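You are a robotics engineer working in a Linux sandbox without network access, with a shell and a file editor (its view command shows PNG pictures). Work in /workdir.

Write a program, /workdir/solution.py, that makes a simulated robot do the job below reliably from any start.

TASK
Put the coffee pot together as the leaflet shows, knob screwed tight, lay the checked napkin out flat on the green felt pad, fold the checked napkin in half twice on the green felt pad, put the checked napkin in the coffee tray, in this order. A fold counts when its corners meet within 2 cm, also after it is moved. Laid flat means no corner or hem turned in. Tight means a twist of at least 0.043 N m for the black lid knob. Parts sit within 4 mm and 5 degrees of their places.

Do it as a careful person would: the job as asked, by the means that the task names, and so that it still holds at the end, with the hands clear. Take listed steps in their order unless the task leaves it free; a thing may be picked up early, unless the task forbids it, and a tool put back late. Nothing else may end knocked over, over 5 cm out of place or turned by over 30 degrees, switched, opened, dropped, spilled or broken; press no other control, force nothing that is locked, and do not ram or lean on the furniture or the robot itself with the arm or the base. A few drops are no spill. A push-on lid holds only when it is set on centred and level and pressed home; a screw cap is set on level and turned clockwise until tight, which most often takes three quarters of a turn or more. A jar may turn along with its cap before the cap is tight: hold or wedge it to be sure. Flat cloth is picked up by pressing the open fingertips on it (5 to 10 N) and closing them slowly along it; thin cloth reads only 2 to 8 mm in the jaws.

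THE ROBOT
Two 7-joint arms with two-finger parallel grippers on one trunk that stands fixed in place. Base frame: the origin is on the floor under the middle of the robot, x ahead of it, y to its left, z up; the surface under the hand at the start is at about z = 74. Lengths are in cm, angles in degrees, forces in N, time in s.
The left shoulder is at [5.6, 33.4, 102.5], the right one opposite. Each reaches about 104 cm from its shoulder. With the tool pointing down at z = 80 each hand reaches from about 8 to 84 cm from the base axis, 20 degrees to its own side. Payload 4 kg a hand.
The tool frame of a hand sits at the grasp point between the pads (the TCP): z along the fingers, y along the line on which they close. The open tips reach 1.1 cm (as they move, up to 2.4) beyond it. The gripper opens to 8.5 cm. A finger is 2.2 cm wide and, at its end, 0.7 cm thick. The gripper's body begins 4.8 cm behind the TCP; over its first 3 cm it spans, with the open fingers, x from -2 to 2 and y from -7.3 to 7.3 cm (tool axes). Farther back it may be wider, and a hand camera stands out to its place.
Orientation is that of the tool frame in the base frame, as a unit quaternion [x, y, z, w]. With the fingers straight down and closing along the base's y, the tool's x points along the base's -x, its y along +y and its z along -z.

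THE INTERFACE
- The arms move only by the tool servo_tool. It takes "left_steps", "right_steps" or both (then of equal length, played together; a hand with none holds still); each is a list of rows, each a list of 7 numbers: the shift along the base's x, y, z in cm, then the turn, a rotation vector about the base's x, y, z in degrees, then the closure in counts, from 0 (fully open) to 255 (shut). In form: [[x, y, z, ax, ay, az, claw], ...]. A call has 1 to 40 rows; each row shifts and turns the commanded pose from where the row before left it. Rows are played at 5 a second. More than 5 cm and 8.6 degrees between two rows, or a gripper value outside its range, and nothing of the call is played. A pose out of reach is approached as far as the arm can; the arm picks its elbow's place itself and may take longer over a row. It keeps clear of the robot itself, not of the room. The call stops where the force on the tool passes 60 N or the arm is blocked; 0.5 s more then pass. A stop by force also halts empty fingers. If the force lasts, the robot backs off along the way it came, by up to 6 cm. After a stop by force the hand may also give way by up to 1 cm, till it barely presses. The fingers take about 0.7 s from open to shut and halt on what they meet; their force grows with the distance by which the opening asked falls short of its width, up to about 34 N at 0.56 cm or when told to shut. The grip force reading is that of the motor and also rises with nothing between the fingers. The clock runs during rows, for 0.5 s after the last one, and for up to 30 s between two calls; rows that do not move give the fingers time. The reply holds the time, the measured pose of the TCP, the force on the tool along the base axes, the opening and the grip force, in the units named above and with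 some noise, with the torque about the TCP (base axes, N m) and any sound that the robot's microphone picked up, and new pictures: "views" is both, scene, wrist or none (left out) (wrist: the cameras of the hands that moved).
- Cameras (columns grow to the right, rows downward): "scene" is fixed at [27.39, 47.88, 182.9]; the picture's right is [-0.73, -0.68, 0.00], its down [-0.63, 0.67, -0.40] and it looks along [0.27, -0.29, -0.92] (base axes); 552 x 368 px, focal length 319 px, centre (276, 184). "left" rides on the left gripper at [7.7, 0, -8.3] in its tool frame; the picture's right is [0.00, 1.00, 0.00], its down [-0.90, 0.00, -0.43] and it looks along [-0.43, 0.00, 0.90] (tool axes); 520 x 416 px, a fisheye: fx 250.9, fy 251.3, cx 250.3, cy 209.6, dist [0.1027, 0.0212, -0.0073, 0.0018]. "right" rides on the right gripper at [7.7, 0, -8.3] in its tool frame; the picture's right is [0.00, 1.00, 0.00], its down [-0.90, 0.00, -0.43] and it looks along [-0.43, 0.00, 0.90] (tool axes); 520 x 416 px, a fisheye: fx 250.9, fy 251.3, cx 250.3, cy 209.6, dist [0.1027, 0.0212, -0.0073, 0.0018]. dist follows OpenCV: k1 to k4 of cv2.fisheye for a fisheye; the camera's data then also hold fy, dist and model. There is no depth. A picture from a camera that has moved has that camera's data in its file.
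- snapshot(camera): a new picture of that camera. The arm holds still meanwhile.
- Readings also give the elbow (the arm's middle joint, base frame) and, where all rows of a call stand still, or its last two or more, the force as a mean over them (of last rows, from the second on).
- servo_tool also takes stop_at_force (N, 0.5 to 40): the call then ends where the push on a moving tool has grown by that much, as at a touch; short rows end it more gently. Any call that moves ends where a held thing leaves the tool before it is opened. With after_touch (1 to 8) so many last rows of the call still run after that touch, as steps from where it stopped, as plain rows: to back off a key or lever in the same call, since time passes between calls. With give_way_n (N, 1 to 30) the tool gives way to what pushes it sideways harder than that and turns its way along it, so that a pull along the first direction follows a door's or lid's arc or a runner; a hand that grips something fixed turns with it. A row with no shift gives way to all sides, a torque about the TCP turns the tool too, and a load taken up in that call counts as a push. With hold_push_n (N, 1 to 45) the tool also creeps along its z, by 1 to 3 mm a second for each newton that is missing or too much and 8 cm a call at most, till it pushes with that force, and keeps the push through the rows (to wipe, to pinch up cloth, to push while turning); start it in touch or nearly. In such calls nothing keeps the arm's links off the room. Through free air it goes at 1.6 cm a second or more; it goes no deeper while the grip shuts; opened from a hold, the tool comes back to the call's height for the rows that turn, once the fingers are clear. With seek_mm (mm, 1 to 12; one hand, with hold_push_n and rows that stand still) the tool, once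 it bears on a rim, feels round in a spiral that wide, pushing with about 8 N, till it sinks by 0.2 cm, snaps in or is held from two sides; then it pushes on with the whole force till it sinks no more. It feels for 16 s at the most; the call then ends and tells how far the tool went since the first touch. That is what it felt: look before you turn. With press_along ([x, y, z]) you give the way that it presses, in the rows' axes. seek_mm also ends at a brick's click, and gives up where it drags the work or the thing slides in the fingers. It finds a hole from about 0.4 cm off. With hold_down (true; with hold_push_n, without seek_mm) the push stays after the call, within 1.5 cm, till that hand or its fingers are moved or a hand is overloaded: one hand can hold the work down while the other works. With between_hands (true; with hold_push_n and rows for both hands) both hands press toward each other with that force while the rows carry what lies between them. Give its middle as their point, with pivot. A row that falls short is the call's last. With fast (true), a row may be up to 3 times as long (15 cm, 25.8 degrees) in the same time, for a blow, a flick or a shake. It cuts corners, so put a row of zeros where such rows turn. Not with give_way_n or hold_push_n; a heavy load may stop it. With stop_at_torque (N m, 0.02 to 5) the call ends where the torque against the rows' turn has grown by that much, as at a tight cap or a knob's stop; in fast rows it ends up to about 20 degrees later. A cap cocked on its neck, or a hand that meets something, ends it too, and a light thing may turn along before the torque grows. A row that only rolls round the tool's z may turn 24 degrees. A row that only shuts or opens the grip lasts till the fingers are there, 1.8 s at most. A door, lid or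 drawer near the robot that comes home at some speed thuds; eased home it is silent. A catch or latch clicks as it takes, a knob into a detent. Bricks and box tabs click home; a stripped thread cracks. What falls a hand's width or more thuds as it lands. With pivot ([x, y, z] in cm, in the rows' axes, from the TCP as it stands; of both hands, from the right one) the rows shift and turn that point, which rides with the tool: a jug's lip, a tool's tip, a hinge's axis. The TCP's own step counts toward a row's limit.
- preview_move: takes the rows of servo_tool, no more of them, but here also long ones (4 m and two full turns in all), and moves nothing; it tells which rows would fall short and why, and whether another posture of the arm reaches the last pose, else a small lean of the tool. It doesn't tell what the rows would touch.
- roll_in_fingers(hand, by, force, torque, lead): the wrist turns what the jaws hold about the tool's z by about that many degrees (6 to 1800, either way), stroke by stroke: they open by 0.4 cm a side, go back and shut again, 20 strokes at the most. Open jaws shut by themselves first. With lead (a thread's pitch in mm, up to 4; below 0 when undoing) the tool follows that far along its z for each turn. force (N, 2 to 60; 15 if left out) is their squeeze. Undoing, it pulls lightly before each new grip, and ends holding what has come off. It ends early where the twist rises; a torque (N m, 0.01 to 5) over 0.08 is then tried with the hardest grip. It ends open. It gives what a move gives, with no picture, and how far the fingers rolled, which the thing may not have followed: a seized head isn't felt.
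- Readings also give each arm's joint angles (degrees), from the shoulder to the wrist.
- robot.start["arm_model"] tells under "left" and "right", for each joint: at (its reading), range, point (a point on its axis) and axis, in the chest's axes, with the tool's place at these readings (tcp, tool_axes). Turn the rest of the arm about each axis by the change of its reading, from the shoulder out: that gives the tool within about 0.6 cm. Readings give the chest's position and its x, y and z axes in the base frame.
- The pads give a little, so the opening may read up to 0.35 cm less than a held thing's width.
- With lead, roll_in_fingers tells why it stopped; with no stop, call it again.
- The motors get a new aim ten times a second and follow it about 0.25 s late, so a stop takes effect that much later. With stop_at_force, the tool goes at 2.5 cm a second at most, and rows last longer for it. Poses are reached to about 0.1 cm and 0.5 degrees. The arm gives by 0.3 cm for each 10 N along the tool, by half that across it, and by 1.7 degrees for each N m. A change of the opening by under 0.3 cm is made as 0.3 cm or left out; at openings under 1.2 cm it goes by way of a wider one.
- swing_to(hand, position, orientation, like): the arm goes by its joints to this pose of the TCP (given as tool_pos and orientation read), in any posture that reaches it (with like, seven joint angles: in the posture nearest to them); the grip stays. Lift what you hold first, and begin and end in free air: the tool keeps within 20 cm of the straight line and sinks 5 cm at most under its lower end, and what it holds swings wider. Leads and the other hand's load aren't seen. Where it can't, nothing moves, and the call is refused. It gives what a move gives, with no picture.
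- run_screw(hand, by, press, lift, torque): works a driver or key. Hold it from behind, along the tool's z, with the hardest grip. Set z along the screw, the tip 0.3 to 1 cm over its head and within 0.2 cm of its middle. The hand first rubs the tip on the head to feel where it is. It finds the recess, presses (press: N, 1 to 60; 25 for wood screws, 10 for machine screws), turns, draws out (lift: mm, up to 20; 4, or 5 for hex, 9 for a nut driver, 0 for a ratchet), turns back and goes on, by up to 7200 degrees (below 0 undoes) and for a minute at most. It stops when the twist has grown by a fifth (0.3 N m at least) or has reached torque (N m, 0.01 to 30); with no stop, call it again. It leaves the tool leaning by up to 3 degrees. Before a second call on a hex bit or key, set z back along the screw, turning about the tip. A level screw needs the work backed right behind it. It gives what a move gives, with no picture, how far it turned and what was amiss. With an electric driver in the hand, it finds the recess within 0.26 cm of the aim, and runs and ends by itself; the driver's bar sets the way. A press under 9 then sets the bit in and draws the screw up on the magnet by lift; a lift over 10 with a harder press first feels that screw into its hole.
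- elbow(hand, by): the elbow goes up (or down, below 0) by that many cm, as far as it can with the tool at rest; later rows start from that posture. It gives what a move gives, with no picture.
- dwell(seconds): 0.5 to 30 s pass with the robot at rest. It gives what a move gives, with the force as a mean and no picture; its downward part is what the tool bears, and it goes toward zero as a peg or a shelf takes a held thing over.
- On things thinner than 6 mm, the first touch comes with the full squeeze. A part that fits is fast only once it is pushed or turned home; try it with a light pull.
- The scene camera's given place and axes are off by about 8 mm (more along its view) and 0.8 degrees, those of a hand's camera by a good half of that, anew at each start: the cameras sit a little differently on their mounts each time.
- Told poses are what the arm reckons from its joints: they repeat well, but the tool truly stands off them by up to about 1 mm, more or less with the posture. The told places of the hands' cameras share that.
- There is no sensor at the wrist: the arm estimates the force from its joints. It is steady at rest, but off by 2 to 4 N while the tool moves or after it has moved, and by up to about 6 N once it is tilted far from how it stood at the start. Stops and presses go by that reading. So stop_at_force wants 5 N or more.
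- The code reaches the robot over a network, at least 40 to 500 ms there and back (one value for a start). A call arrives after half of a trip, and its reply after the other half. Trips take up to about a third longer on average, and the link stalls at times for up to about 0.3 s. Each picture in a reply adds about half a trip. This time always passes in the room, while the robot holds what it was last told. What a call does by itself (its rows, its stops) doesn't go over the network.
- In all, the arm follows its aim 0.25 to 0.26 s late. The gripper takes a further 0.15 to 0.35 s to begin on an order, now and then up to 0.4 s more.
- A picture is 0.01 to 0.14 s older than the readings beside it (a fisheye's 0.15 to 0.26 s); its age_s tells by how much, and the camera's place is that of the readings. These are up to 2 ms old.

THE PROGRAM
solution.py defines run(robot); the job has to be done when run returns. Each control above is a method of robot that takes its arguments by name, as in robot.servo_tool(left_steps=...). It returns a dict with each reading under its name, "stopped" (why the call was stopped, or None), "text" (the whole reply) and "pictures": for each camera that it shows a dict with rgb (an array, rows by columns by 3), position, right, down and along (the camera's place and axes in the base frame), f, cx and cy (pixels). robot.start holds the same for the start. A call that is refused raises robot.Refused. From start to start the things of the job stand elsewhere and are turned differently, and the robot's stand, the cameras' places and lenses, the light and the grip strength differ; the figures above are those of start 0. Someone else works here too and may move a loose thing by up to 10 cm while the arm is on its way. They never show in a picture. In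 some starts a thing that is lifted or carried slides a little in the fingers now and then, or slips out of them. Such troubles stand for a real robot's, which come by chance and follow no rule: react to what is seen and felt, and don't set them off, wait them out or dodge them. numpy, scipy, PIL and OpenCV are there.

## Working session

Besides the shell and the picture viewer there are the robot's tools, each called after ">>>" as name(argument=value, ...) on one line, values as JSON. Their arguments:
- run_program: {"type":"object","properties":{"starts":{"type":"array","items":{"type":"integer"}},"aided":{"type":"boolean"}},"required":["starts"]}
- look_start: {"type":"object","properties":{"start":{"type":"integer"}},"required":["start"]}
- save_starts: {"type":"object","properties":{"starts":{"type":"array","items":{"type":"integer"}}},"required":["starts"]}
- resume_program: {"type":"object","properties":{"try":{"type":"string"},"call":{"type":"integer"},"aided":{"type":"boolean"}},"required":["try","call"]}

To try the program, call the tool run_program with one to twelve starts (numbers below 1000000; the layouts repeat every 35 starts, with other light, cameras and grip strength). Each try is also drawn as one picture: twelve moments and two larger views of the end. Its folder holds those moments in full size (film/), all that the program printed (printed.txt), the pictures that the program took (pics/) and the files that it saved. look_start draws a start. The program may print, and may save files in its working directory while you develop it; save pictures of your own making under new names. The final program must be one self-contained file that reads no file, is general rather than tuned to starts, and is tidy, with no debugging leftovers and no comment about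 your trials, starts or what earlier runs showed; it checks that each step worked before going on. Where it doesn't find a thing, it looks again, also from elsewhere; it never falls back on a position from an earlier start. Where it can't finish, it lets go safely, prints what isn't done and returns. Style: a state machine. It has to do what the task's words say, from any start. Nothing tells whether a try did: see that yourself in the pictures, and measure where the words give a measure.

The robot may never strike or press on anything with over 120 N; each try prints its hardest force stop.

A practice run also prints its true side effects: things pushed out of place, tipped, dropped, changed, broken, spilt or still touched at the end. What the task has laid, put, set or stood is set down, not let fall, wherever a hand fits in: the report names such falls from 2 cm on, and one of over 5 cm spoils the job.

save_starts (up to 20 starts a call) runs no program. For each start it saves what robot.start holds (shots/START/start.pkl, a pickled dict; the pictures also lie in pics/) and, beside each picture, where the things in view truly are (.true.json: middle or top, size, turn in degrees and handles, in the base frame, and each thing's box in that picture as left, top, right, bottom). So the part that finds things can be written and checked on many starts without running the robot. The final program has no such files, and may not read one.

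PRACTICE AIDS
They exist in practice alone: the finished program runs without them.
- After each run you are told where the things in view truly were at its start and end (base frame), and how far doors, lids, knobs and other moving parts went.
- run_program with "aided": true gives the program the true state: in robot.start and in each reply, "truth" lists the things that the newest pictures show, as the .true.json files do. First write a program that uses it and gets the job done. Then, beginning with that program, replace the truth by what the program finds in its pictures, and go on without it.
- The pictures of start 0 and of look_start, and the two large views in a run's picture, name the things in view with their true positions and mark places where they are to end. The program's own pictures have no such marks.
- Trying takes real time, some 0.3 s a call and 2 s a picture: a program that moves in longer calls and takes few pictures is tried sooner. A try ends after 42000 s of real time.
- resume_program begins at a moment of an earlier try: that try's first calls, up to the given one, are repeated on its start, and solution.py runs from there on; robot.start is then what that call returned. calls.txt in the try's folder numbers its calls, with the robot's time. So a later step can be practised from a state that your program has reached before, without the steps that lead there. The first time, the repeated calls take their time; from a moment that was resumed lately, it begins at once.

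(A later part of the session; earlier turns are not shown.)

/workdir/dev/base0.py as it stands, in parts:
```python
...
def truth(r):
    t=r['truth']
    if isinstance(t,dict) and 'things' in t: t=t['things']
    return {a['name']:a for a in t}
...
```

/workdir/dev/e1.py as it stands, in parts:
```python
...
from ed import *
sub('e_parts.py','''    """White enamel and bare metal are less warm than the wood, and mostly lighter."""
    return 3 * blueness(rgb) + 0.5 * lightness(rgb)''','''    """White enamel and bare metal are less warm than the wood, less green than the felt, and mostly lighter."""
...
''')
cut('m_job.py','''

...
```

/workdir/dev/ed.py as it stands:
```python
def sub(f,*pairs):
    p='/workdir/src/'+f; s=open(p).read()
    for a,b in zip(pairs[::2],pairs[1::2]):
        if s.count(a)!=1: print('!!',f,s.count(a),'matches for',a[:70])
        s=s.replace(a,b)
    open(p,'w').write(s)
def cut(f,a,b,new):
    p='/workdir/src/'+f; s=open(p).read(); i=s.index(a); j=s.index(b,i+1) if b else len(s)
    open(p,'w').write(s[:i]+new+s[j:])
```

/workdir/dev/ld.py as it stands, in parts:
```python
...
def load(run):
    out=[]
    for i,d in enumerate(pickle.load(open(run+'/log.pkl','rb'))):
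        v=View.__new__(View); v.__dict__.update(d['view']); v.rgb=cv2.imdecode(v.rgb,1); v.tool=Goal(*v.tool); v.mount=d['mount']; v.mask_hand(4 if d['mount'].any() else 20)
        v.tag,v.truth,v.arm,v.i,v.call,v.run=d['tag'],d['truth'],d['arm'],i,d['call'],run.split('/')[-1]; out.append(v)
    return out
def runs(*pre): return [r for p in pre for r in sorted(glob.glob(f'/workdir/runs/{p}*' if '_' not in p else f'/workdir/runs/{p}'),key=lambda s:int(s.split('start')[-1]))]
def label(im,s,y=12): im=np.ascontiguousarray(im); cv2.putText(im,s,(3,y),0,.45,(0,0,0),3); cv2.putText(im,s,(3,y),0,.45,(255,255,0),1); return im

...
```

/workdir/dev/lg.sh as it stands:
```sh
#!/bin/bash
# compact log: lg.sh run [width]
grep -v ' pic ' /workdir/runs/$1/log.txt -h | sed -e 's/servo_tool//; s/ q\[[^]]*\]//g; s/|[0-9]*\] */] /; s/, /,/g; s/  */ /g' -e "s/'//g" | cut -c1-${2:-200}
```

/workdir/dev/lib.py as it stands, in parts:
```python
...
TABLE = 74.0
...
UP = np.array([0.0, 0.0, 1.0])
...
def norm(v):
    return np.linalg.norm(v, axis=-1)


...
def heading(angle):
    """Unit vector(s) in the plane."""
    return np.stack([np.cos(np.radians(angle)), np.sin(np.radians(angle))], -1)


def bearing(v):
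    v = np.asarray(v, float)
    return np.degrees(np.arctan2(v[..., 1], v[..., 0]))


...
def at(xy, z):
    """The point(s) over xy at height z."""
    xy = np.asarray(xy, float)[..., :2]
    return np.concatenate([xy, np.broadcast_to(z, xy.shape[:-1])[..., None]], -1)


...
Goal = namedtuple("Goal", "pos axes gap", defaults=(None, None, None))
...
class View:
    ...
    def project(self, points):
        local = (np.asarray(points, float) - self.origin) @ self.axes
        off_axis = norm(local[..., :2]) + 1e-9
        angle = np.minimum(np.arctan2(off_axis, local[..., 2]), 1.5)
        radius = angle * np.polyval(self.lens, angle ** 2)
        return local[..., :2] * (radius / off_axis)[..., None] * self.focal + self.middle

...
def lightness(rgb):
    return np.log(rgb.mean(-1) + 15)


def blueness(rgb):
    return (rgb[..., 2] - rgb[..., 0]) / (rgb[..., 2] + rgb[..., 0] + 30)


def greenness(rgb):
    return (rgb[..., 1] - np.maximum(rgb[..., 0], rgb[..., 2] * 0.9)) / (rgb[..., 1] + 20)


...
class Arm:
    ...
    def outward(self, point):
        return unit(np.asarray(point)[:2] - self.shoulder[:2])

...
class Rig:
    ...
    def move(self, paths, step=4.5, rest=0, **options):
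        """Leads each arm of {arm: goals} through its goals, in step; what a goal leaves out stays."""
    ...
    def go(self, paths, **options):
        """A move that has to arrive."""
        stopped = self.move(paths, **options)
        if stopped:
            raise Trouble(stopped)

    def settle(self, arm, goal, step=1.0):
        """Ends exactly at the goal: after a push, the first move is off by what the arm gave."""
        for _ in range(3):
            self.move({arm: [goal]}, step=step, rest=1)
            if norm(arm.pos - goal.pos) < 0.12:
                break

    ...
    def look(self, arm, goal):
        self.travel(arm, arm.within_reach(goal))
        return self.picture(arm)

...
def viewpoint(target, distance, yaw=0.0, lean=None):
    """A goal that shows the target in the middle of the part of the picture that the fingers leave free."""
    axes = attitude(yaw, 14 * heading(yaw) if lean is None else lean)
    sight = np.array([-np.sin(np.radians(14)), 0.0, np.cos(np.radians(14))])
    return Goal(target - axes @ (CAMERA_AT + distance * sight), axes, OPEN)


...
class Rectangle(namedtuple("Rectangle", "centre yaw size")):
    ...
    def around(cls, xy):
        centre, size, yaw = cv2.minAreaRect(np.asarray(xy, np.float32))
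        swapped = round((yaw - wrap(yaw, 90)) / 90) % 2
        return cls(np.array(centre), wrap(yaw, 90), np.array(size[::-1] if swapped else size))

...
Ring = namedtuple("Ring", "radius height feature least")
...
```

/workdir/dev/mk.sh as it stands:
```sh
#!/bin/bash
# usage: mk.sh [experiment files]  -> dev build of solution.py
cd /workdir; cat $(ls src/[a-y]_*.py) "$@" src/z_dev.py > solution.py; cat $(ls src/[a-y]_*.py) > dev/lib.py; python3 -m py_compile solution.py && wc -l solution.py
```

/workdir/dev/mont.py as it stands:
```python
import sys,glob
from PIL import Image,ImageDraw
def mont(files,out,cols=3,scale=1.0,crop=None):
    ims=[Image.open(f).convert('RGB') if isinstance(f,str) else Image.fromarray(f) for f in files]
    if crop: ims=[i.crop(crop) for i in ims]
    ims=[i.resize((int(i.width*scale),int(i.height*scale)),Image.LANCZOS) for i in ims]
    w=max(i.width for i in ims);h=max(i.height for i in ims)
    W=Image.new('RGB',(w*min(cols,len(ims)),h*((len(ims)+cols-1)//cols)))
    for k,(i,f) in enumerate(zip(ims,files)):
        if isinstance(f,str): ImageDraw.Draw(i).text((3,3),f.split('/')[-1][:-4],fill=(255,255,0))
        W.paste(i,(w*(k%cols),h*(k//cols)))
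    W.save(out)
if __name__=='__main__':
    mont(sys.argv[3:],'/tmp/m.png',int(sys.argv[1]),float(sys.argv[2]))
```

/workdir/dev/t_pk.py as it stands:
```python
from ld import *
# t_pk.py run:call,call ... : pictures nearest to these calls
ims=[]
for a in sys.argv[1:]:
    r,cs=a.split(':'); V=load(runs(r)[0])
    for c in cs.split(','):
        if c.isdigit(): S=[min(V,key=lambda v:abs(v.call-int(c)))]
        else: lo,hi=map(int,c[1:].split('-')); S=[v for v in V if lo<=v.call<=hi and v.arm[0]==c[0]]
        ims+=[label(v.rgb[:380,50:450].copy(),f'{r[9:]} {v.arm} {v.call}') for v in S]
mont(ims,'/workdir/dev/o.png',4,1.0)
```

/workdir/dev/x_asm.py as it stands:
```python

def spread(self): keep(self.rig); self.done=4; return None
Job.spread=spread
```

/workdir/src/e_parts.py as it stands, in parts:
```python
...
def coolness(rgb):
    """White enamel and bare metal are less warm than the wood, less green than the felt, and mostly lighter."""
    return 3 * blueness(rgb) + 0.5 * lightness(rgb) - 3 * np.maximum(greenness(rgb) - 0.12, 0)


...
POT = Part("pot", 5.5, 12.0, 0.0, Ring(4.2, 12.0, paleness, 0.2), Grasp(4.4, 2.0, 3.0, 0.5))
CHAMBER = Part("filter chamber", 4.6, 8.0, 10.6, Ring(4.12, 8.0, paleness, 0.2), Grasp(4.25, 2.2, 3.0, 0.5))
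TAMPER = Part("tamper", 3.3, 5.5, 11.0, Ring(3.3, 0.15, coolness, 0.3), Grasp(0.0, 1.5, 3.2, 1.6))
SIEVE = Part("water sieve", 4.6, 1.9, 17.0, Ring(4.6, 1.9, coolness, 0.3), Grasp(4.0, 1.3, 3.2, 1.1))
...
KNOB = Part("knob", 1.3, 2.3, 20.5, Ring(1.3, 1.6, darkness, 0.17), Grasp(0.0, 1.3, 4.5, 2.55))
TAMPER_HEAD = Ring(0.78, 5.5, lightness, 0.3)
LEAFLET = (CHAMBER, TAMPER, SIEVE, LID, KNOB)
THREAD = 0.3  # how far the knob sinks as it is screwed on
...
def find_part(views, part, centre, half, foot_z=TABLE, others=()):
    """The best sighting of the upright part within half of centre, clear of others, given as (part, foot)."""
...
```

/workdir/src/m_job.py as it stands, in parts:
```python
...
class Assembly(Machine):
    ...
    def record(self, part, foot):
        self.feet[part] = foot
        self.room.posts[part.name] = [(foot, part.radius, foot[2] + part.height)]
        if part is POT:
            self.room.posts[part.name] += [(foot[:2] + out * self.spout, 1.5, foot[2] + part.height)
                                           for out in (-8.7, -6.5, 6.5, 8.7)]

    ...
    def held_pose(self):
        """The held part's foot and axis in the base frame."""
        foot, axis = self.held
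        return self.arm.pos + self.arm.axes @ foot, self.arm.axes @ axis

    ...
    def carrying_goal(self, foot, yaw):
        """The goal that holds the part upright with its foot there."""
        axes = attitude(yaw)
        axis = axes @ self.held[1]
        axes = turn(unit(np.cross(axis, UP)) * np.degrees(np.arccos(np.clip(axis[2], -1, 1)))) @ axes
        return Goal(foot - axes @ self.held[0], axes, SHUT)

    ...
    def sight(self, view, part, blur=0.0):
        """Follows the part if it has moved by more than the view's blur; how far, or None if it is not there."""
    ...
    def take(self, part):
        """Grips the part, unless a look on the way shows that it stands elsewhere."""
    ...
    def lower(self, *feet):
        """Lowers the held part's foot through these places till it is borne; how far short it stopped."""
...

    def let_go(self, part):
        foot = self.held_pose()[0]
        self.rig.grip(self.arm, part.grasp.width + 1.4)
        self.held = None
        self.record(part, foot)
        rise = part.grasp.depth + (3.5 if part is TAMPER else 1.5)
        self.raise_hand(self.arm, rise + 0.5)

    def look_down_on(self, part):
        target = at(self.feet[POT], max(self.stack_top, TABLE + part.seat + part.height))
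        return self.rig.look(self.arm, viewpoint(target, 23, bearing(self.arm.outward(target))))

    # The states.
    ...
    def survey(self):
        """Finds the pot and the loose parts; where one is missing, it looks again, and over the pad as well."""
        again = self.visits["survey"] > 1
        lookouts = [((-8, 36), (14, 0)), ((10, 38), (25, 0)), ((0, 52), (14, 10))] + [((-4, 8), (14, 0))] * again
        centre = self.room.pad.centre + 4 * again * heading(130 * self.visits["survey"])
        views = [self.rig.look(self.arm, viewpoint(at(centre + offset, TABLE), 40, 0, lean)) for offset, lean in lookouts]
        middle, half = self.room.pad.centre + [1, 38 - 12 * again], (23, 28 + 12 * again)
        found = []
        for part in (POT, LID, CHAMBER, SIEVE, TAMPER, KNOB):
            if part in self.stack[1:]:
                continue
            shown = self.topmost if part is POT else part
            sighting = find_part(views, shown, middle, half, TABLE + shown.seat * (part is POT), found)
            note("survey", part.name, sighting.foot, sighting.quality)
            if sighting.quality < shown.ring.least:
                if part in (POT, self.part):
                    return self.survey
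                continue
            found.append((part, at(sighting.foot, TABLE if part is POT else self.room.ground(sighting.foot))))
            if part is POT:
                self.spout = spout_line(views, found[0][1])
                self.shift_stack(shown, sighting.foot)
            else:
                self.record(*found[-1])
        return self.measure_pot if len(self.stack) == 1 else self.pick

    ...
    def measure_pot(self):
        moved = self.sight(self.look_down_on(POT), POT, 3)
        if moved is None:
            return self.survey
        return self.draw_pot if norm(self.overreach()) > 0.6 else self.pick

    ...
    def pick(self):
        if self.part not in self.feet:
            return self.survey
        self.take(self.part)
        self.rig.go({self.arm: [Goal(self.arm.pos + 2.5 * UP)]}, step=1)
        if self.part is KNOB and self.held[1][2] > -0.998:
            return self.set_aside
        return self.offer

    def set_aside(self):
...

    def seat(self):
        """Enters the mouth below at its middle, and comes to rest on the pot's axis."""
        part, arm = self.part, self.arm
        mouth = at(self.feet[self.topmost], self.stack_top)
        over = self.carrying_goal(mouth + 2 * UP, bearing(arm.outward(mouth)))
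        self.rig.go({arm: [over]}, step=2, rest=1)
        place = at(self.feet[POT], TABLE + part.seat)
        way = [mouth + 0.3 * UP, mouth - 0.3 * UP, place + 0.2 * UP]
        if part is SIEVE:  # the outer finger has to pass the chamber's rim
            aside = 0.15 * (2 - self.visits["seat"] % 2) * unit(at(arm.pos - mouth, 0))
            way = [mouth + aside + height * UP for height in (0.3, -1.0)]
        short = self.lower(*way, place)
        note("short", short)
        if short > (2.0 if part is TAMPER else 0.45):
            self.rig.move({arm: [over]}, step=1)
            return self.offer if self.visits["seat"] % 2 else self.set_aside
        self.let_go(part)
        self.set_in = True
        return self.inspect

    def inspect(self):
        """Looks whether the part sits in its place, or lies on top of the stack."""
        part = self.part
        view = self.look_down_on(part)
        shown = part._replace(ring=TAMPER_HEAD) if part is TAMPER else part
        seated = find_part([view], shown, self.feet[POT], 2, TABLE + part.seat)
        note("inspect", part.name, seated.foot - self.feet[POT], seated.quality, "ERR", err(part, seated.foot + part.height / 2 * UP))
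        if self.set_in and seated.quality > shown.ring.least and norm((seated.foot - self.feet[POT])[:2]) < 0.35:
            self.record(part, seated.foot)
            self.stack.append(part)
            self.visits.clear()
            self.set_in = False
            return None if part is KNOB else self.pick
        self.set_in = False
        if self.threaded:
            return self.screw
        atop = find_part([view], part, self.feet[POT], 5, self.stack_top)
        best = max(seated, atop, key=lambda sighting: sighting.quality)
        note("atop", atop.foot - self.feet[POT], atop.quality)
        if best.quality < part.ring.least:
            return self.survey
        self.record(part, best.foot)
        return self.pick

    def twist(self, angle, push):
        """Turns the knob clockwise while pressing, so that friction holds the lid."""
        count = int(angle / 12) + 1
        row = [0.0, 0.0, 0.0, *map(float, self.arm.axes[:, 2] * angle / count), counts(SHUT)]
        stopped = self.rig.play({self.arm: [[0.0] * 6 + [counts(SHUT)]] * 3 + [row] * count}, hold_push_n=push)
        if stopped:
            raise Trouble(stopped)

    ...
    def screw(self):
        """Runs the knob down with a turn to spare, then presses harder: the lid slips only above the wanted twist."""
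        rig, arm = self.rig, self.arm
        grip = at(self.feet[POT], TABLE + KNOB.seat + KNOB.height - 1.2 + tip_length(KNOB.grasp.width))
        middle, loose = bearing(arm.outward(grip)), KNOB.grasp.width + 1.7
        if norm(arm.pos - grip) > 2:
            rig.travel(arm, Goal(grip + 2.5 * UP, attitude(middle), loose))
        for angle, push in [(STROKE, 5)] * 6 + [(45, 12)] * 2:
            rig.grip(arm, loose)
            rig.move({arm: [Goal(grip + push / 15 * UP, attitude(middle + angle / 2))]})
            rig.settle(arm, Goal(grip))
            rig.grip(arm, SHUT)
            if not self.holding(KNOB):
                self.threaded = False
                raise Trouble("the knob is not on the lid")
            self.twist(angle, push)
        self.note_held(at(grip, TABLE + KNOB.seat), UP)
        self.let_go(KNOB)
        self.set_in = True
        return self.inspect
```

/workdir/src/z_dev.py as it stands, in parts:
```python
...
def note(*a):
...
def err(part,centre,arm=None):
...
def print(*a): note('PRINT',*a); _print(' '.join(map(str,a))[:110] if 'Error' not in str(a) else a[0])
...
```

```bash
cd /workdir; dev/lg.sh 096_start77 150 | grep '] survey' | sed -n '7,24p'; echo; dev/lg.sh 097_start74 150 | grep '] survey' | head -14; echo; grep -h '] inspect' runs/09[67]*/log.txt | sed 's/^[^ ]* inspect //; s/  */ /g' | sort | grep 'tamper\|knob'; for p in pot 'filter chamber' tamper 'water sieve' lid knob; do for k in survey sight; do echo -n "$k $p: "; grep -h "] $k $p" runs/09[678]*/log.txt | awk '{print $NF}' | sort -n | awk '{a[NR]=$1} END{for(i=1;i<=NR;i++) if(a[i]<0.45) printf "%s ",substr(a[i],3); print "| median",a[int(NR/2)]}'; done; done
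```

```text
[206] survey pot [68.51 39.33 91. ] 0.25
[215] survey pot [68.54 39.37 91. ] 0.29
[224] survey pot [68.53 39.32 91. ] 0.28
[234] survey pot [68.5 39.33 91. ] 0.29
[243] survey pot [68.52 39.37 91. ] 0.27
[252] survey pot [68.48 39.31 91. ] 0.32
[252] survey lid [45.97 39.2 74. ] 0.66
[252] survey knob [62.7 62.99 74. ] 0.55

[58] survey pot [63.12 25.54 74. ] 0.57
[58] survey lid [44.2 28.88 74. ] 0.78
[58] survey filter chamber [74.2 39.35 74. ] 0.15
[69] survey pot [63.17 25.56 74. ] 0.58
[69] survey lid [44.22 28.85 74. ] 0.77
[69] survey filter chamber [74.26 39.33 74. ] 0.20
[82] survey pot [63.14 25.54 74. ] 0.43
[82] survey lid [44.2 28.91 74. ] 0.76
[82] survey filter chamber [74.38 39.45 74. ] 0.26
[82] survey water sieve [44.06 41.06 74. ] 0.83
[82] survey tamper [64.25 53.45 74. ] 0.75
[82] survey knob [60.3 38.83 74. ] 0.55

knob [ 0.01 0.21 20.5 ] 0.32 ERR [ 0.05 0.16 -0.05 0. ]
knob [ 0.03 -0.19 20.5 ] 0.36 ERR [ 0.02 -0.07 -0.05 0. ]
knob [ 0.04 -0.26 20.5 ] 0.57 ERR [-0.12 -0.21 -0.05 0. ]
knob [ 0.1 -0.31 20.5 ] 0.59 ERR [-0.08 -0.07 -0.05 0. ]
knob [ 0.16 -0.18 20.5 ] 0.54 ERR [-0.06 0.03 -0.05 0. ]
knob [ 0.16 -0.26 20.5 ] 0.44 ERR [-0.05 -0.23 -0.05 0. ]
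knob [ 0.21 -0.22 20.5 ] 0.60 ERR [-0.01 -0.07 -0.05 0. ]
knob [ 0.22 -0.18 20.5 ] 0.58 ERR [-0. -0.05 -0.05 0. ]
knob [ 0.25 -0.15 20.5 ] 0.55 ERR [ 0.16 -0.1 -0.05 0. ]
knob [ 0.25 -0.23 20.5 ] 0.64 ERR [ 0.01 -0.03 -0.05 0. ]
knob [ 0.25 0.08 20.5 ] 0.51 ERR [ 0.01 0.04 -0.05 0. ]
knob [ 0.27 -0.05 20.5 ] 0.39 ERR [ 0.01 -0.09 -0.05 0. ]
knob [ 0.29 -0.09 20.5 ] 0.50 ERR [ 0.13 -0.07 -0.05 0. ]
knob [ 0.3 -0.09 20.5 ] 0.67 ERR [-0.02 0.01 -0.05 0. ]
knob [ 0.33 -0.1 20.5 ] 0.56 ERR [-0.06 -0.19 -0.05 0. ]
knob [ 0.33 -0.27 20.5 ] 0.53 ERR [ 0.01 -0.02 -0.05 0. ]
knob [-3.72 -4.14 20.5 ] 0.00 ERR [ 7.93 -15.64 20.55 0. ]
tamper [ 0.03 0.29 11. ] 0.83 ERR [-0.01 -0.01 0.05 0. ]
tamper [ 0.04 0.02 11. ] 0.77 ERR [ 0. -0.02 0.05 0. ]
tamper [ 0.04 0.21 11. ] 0.86 ERR [-0.08 0.18 -0.05 0. ]
tamper [ 0.05 0.02 11. ] 0.83 ERR [-0.06 0.05 0.05 0. ]
tamper [ 0.07 -0.05 11. ] 0.87 ERR [ 0.18 -0.1 0.05 0. ]
tamper [ 0.07 0.07 11. ] 0.79 ERR [0.07 0.15 0.05 0. ]
tamper [ 0.08 0.33 11. ] 0.82 ERR [0.02 0.18 0.05 0. ]
tamper [ 0.09 -0.17 11. ] 0.87 ERR [-0.08 -0.22 0.05 0. ]
tamper [ 0.12 -0.13 11. ] 0.84 ERR [-0.04 -0.03 0.05 0. ]
tamper [ 0.12 0.07 11. ] 0.85 ERR [-0.02 0.06 0.05 0. ]
tamper [ 0.13 -0.03 11. ] 0.82 ERR [-0.07 0.1 0.05 0. ]
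tamper [ 0.13 -0.05 11. ] 0.82 ERR [ 0.07 -0.03 0.05 0. ]
tamper [ 0.14 -0.63 11. ] 0.86 ERR [-0.08 -0.4 -0.45 9. ]
tamper [ 0.15 -0.1 11. ] 0.82 ERR [-0.04 -0.09 0.05 0. ]
tamper [ 0.15 0.03 11. ] 0.67 ERR [0.03 0.13 0.05 0. ]
tamper [ 0.15 0.37 11. ] 0.83 ERR [-0.01 0.13 0.05 0. ]
tamper [ 0.18 -0.03 11. ] 0.83 ERR [ 0.01 -0.07 0.05 0. ]
tamper [ 0.2 0.16 11. ] 0.82 ERR [-0.02 0.08 0.05 0. ]
tamper [ 0.21 -0.26 11. ] 0.86 ERR [-0.08 -0.12 0.05 0. ]
tamper [ 0.26 -0.52 11. ] 0.85 ERR [ 0.14 -0.4 -0.45 9. ]
tamper [ 0.26 -0.66 11. ] 0.83 ERR [ 0.14 -0.34 -0.45 9. ]
tamper [ 0.29 0.13 11. ] 0.87 ERR [-0.06 0.16 0.05 0. ]
tamper [-0.02 -0.11 11. ] 0.68 ERR [-0.04 0.04 0.05 0. ]
tamper [-0.02 0.19 11. ] 0.86 ERR [-0.14 0.21 0.05 0. ]
tamper [-0.07 -0.16 11. ] 0.88 ERR [-0.03 -0.05 0.05 0. ]
tamper [-0.12 -0.24 11. ] 0.74 ERR [-0.13 -0.11 0.05 0. ]
tamper [-0.18 -0.09 11. ] 0.85 ERR [0. 0.03 0.05 0. ]
tamper [-0.24 -0.49 11. ] 0.81 ERR [-0.36 -0.27 -0.45 9. ]
tamper [-0.25 0.39 11. ] 0.82 ERR [-0.5 0.32 -0.45 9. ]
tamper [-0.25 0.4 11. ] 0.77 ERR [-0.5 0.32 -0.55 9. ]
tamper [-0.27 0.29 11. ] 0.82 ERR [-0.43 0.12 -0.45 9. ]
survey pot: 02 02 02 02 03 03 03 03 04 04 04 05 25 27 28 28 29 29 32 37 38 39 40 41 42 43 43 43 44 | median 0.54
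sight pot: 00 04 29 30 | median 0.58
survey filter chamber: 06 07 08 08 08 09 09 13 15 16 20 24 26 | median 0.51
sight filter chamber: 01 01 28 32 33 37 39 39 40 41 42 42 43 44 | median 0.51
survey tamper: 29 34 36 | median 0.76
sight tamper: 00 00 | median 0.63
survey water sieve: 11 12 12 12 13 13 14 14 14 14 15 16 17 18 19 | median 0.82
sight water sieve: 02 04 04 38 40 41 42 43 44 | median 0.66
survey lid: | median 0.74
sight lid: | median 0.65
survey knob: 43 | median 0.59
sight knob: 27 27 27 27 28 28 30 31 31 32 32 33 33 34 35 35 35 35 35 36 37 37 43 | median 0.35
```

```bash
cd /workdir; cat > dev/e2.py <<'E'
import sys; sys.path.insert(0,'/workdir/dev')
from ed import *
sub('e_parts.py','''    """White enamel and bare metal are less warm than the wood, less green than the felt, and mostly lighter."""
    return 3 * blueness(rgb) + 0.5 * lightness(rgb) - 3 * np.maximum(greenness(rgb) - 0.12, 0)''','''    """White enamel and bare metal are less warm than the wood and mostly lighter, but neither blue nor green."""
    return 0.5 * lightness(rgb) - 3 * np.abs(blueness(rgb) - 0.15) - 3 * np.maximum(greenness(rgb) - 0.12, 0)''')
cut('m_job.py','''    def seat(self):''','''    def inspect(self):''','''    def seat(self):
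        """Enters the mouth below at its middle, and comes to rest on the pot's axis."""
        part, arm = self.part, self.arm
        mouth = at(self.feet[self.topmost], self.stack_top)
        over = self.carrying_goal(mouth + 2 * UP, bearing(arm.outward(mouth)))
        self.rig.go({arm: [over]}, step=2, rest=1)
        self.lower(mouth + 0.7 * UP, at(mouth, TABLE + part.seat + 1.45))
        if part in (TAMPER, SIEVE) or self.visits["seat"] > 1:
            self.wiggle(at(mouth, self.held_pose()[0][2]))
        short = self.lower(at(mouth, TABLE + part.seat + 0.5), at(self.feet[POT], TABLE + part.seat))
        note("short", short)
        if short > (2.0 if part is TAMPER else 0.45):
            self.rig.move({arm: [over]}, step=1)
            return self.offer if self.visits["seat"] % 2 else self.set_aside
        self.let_go(part)
        self.set_in = True
        return self.inspect

''')
sub('m_job.py','''    def let_go(self, part):''','''    def wiggle(self, foot):
        """Lets the held part down from this place of its foot in small circles, in which it finds a narrow fit."""
        start = foot + self.arm.pos - self.held_pose()[0]
        circles = [Goal(start + at(0.25 * heading(45 * k), -k / 48)) for k in range(38)]
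        self.rig.move({self.arm: circles}, step=0.4, stop_at_force=12)

    def let_go(self, part):''',
'''        self.take(self.part)
        self.rig.go({self.arm: [Goal(self.arm.pos + 2.5 * UP)]}, step=1)
        if self.part is KNOB and self.held[1][2] > -0.998:
            return self.set_aside
        return self.offer
''','''        self.take(self.part)
        on_stack = self.feet[self.part][2] > TABLE + 1
        rise = max(self.stack_top - self.feet[self.part][2], 0) * on_stack + 2.5
        self.rig.go({self.arm: [Goal(self.arm.pos + rise * UP)]}, step=1)
        return self.set_aside if on_stack or (self.part is KNOB and self.held[1][2] > -0.998) else self.offer
''',
'''            self.twist(angle, push)
        self.note_held''','''            self.twist(angle, push)
        rig.settle(arm, Goal(grip + 0.1 * UP), step=0.3)
        self.note_held''')
E
python3 dev/e2.py; dev/mk.sh dev/x_asm.py; dev/lg.sh 097_start111 130 | tail -17 | head -14; grep 'sight pot' runs/097_start111/log.txt; cd dev; cat > t_ti.py <<'E'
from ld import *
for r in runs(*sys.argv[1:]):
    for v in load(r):
        t=v.truth['coffee tamper'] if 'coffee tamper' in v.truth else None
        if 'inspect' in v.tag and t['centre'][2]>85 and v.truth['water sieve']['centre'][2]<80:
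            c=find_part([v],CHAMBER,np.array(t['centre']),2,84.6); h=find_part([v],TAMPER._replace(ring=TAMPER_HEAD),c.foot,2,85)
            print(f"{t['tilt']}:{norm((h.foot-c.foot)[:2]):.2f}",end=' ')
E
python3 t_ti.py 022 096 097 098; python3 t_pk.py 097_start74:l20-25 096_start77:l92-99
```

```text
2037 solution.py
[299] #141 |l [66.07,30.65,98.5] F[0.7,1.8,1.1] T0.24 g4.23 E32 
[300] #142 |l [66.04,30.55,97.92] F[-0.1,1.0,2.0] T0.4 g4.23 E32 
[302] #143 |l [66.02,30.55,97.93] F[0.2,1.2,2.1] T0.25 g2.55 E32 
[304] #144 {hold_push_n: 12} |l [66.14,30.48,97.89] F[-0.3,1.3,11.0] T0.17 g2.55 E34 
[306] #145 |l [66.12,30.49,97.89] F[-0.5,1.0,0.6] T0.11 g4.23 E34 
[307] #146 |l [65.96,30.58,97.94] F[1.3,1.0,-1.0] T0.16 g4.23 E32 
[308] #147 |l [66.03,30.53,97.98] F[0.5,0.8,-1.1] T0.12 g4.23 E31 
[310] #148 |l [66.03,30.54,97.99] F[0.6,0.8,-1.2] T0.12 g2.55 E32 
[313] #149 {hold_push_n: 12} |l [66.15,30.63,97.93] F[0.0,1.0,12.0] T0.35 g2.52 E34 
[314] #150 |l [66.13,30.64,97.94] F[0.7,0.5,0.5] T0.21 g4.0 E34 
[315] #151 |l [65.97,30.54,100.4] F[0.8,0.9,-0.1] T-0.05 g4.0 E33 
[315] STATE inspect 1
[318] #152 |l [60.67,30.79,109.85] F[0.4,1.6,1.0] T0.0 g8.53 E33 
[318] inspect knob [ 0.27 -0.05 20.5 ] 0.39 ERR [ 0.01 -0.09 -0.05 0. ]
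[62|62] sight pot [66.   30.69 74.  ] 0.62
0:0.09 0:0.06 0:0.13 0:0.08 0:0.11 0:0.08 0:0.09 0:0.07 0:0.15 0:0.09 0:0.20 0:0.19 0:0.16 0:0.08 9:0.34 9:0.38 9:0.40 9:0.41 0:0.21 0:0.09 0:0.19 0:0.21 0:0.04 9:0.39 9:0.39 9:0.36 0:0.22 0:0.08 0:0.17 0:0.27 0:0.33 0:0.24 0:0.19 0:0.29 0:0.18 0:0.09 0:0.03 0:0.16 0:0.04 0:0.16 0:0.23 0:0.11 
```

View /workdir/dev/o.png

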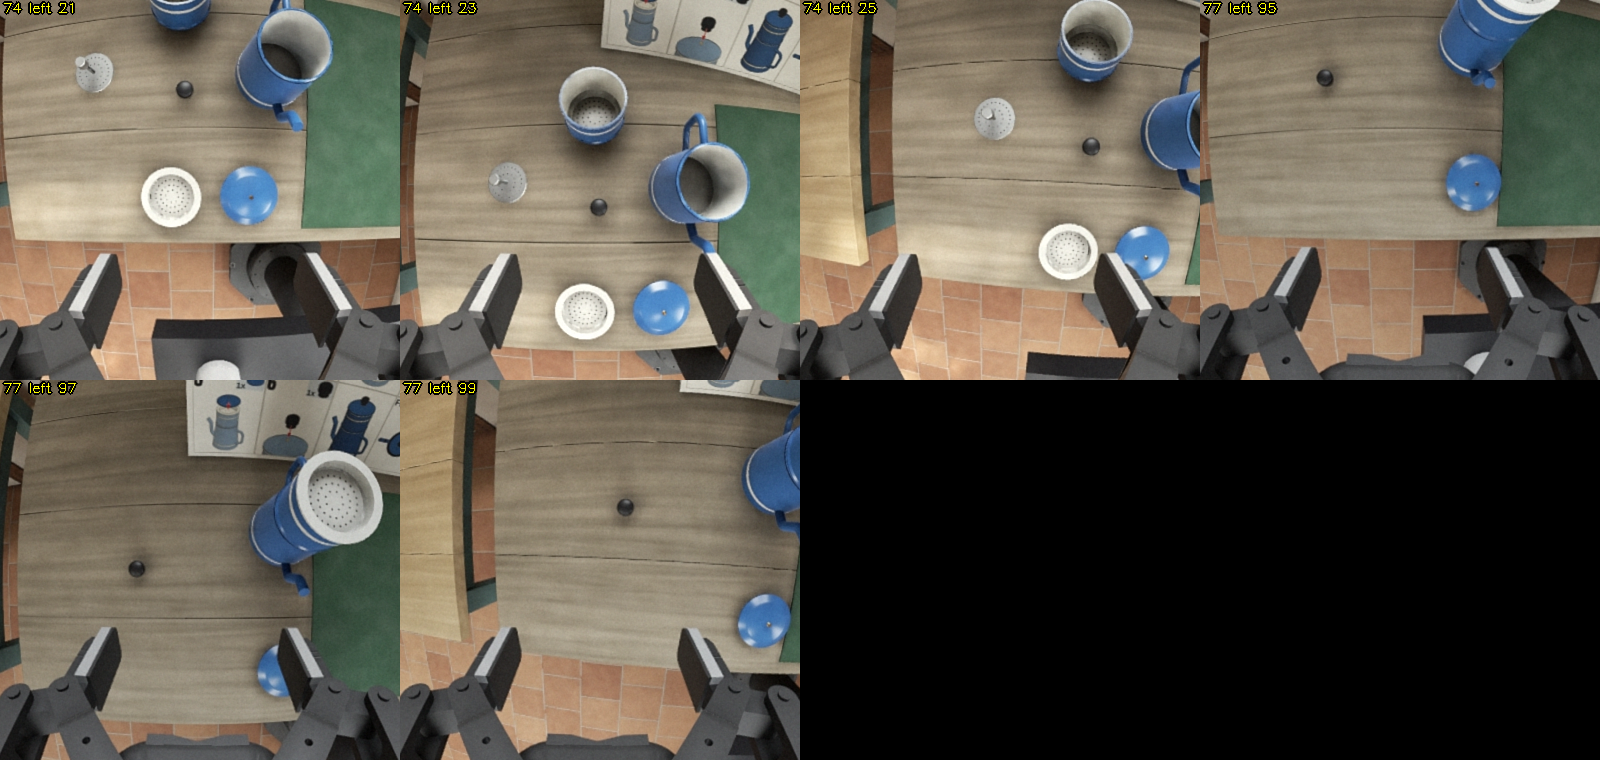

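```bash
cd /workdir/dev; cat > t_ti.py <<'E'
from ld import *
ims=[]
for r in runs(*sys.argv[1:]):
    for v in load(r):
        t=v.truth['coffee tamper'] if 'coffee tamper' in v.truth else None
        if 'inspect' in v.tag and t['centre'][2]>85 and v.truth['water sieve']['centre'][2]<80:
            h=find_part([v],TAMPER._replace(ring=TAMPER_HEAD),np.array(t['centre']),2,85); c=find_part([v],TAMPER._replace(ring=Ring(3.3,.15,lightness,.2)),h.foot,1.5,85)
            print(f"{t['tilt']}:{norm((h.foot-c.foot)[:2]):.2f}({c.quality:.1f})",end=' ')
            if t['tilt'] or norm((h.foot-c.foot)[:2])>.25:
                p=v.project(c.foot).astype(int); im=cv2.resize(v.rgb[p[1]-50:p[1]+50,p[0]-50:p[0]+50],None,fx=2.6,fy=2.6,interpolation=cv2.INTER_CUBIC)
                for q in v.project(c.foot+at(3.3*heading(np.arange(0,360,15)),.15)): cv2.circle(im,tuple(((q-p+50.5)*2.6).astype(int)),1,(255,0,0),-1)
                ims.append(label(im,f"{v.run} {t['tilt']}"))
mont(ims[:12],'o.png',6,1.0)
E
python3 t_ti.py 022 096 097 098
```

```text
0:0.05(0.2) 0:2.26(0.0) 0:2.33(0.0) 0:0.07(0.2) 0:0.09(0.2) 0:0.06(0.2) 0:0.05(0.3) 0:0.03(0.1) 0:0.06(0.5) 0:0.08(0.3) 0:0.11(0.6) 0:0.09(0.4) 0:0.04(0.5) 0:0.04(0.2) 9:0.76(0.6) 9:0.75(0.5) 9:0.70(0.6) 9:0.72(0.6) 0:0.06(0.2) 0:0.11(0.2) 0:0.07(0.3) 0:0.12(0.3) 0:0.01(0.3) 9:0.84(0.7) 9:0.82(0.7) 9:0.76(0.7) 0:0.09(0.3) 0:0.04(0.4) 0:0.07(0.5) 0:0.17(0.2) 0:0.14(0.4) 0:0.14(0.6) 0:0.07(0.5) 0:0.16(0.2) 0:0.03(0.3) 0:0.01(0.4) 0:0.04(0.3) 0:0.09(0.6) 0:0.02(0.2) 0:0.05(0.4) 0:0.11(0.4) 0:0.08(0.2) 
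```

```bash
cd /workdir; cat > dev/e3.py <<'E'
import sys; sys.path.insert(0,'/workdir/dev')
from ed import *
sub('e_parts.py','''TAMPER_HEAD = Ring(0.78, 5.5, lightness, 0.3)
''','''# Within the chamber, the tamper shows by its bright head and by the dark gap around its disc.
TAMPER_HEAD = TAMPER._replace(ring=Ring(0.78, 5.5, lightness, 0.3))
TAMPER_DISC = TAMPER._replace(ring=Ring(3.3, 0.15, lightness, 0.25))
''')
cut('m_job.py','''        shown = part._replace(ring=TAMPER_HEAD)''','''            self.record(part, seated.foot)''','''        shown = TAMPER_HEAD if part is TAMPER else part
        seated = find_part([view], shown, self.feet[POT], 2, TABLE + part.seat)
        note("inspect", part.name, seated.foot - self.feet[POT], seated.quality, "ERR", err(part, seated.foot + part.height / 2 * UP))
        sits = self.set_in and seated.quality > shown.ring.least and norm((seated.foot - self.feet[POT])[:2]) < 0.4
        if sits and part is TAMPER:
            disc = find_part([view], TAMPER_DISC, seated.foot, 1.5, seated.foot[2])
            sits = disc.quality < TAMPER_DISC.ring.least or norm(disc.foot - seated.foot) < 0.4
        if sits:
''')
sub('m_job.py','''            note("survey", part.name, sighting.foot, sighting.quality)
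''','''            note("survey", part.name, sighting.foot, sighting.quality)
            if sighting.quality < 1.5 * shown.ring.least:
                view = self.look_down_on(sighting.foot + shown.height * UP)
                sighting = find_part([view], shown, sighting.foot, 4, sighting.foot[2])
                note("closer", part.name, sighting.foot, sighting.quality)
''',
'''    def look_down_on(self, part):
        target = at(self.feet[POT], max(self.stack_top, TABLE + part.seat + part.height))
        return self.rig.look(self.arm, viewpoint(target, 23, bearing(self.arm.outward(target))))
''','''    def look_down_on(self, target):
        """A close look, with the fingers still higher than all that may stand around."""
        distance = max(23, self.stack_top + 15 - target[2])
        return self.rig.look(self.arm, viewpoint(target, distance, bearing(self.arm.outward(target))))
''',
'''self.sight(self.look_down_on(POT), POT, 3)''','''self.sight(self.look_down_on(at(self.feet[POT], self.stack_top)), POT)''',
'''        view = self.look_down_on(part)
''','''        view = self.look_down_on(at(self.feet[POT], max(self.stack_top, TABLE + part.seat + part.height)))
''')
E
python3 dev/e3.py; dev/mk.sh dev/x_asm.py; grep -n 'self.sight(' src/m_job.py
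```

```text
2048 solution.py
195:            moved = self.sight(rig.picture(arm), part, 0.45 * (part is KNOB and hover.gap < OPEN)) if on_table else 0
303:        moved = self.sight(self.look_down_on(at(self.feet[POT], self.stack_top)), POT)
```

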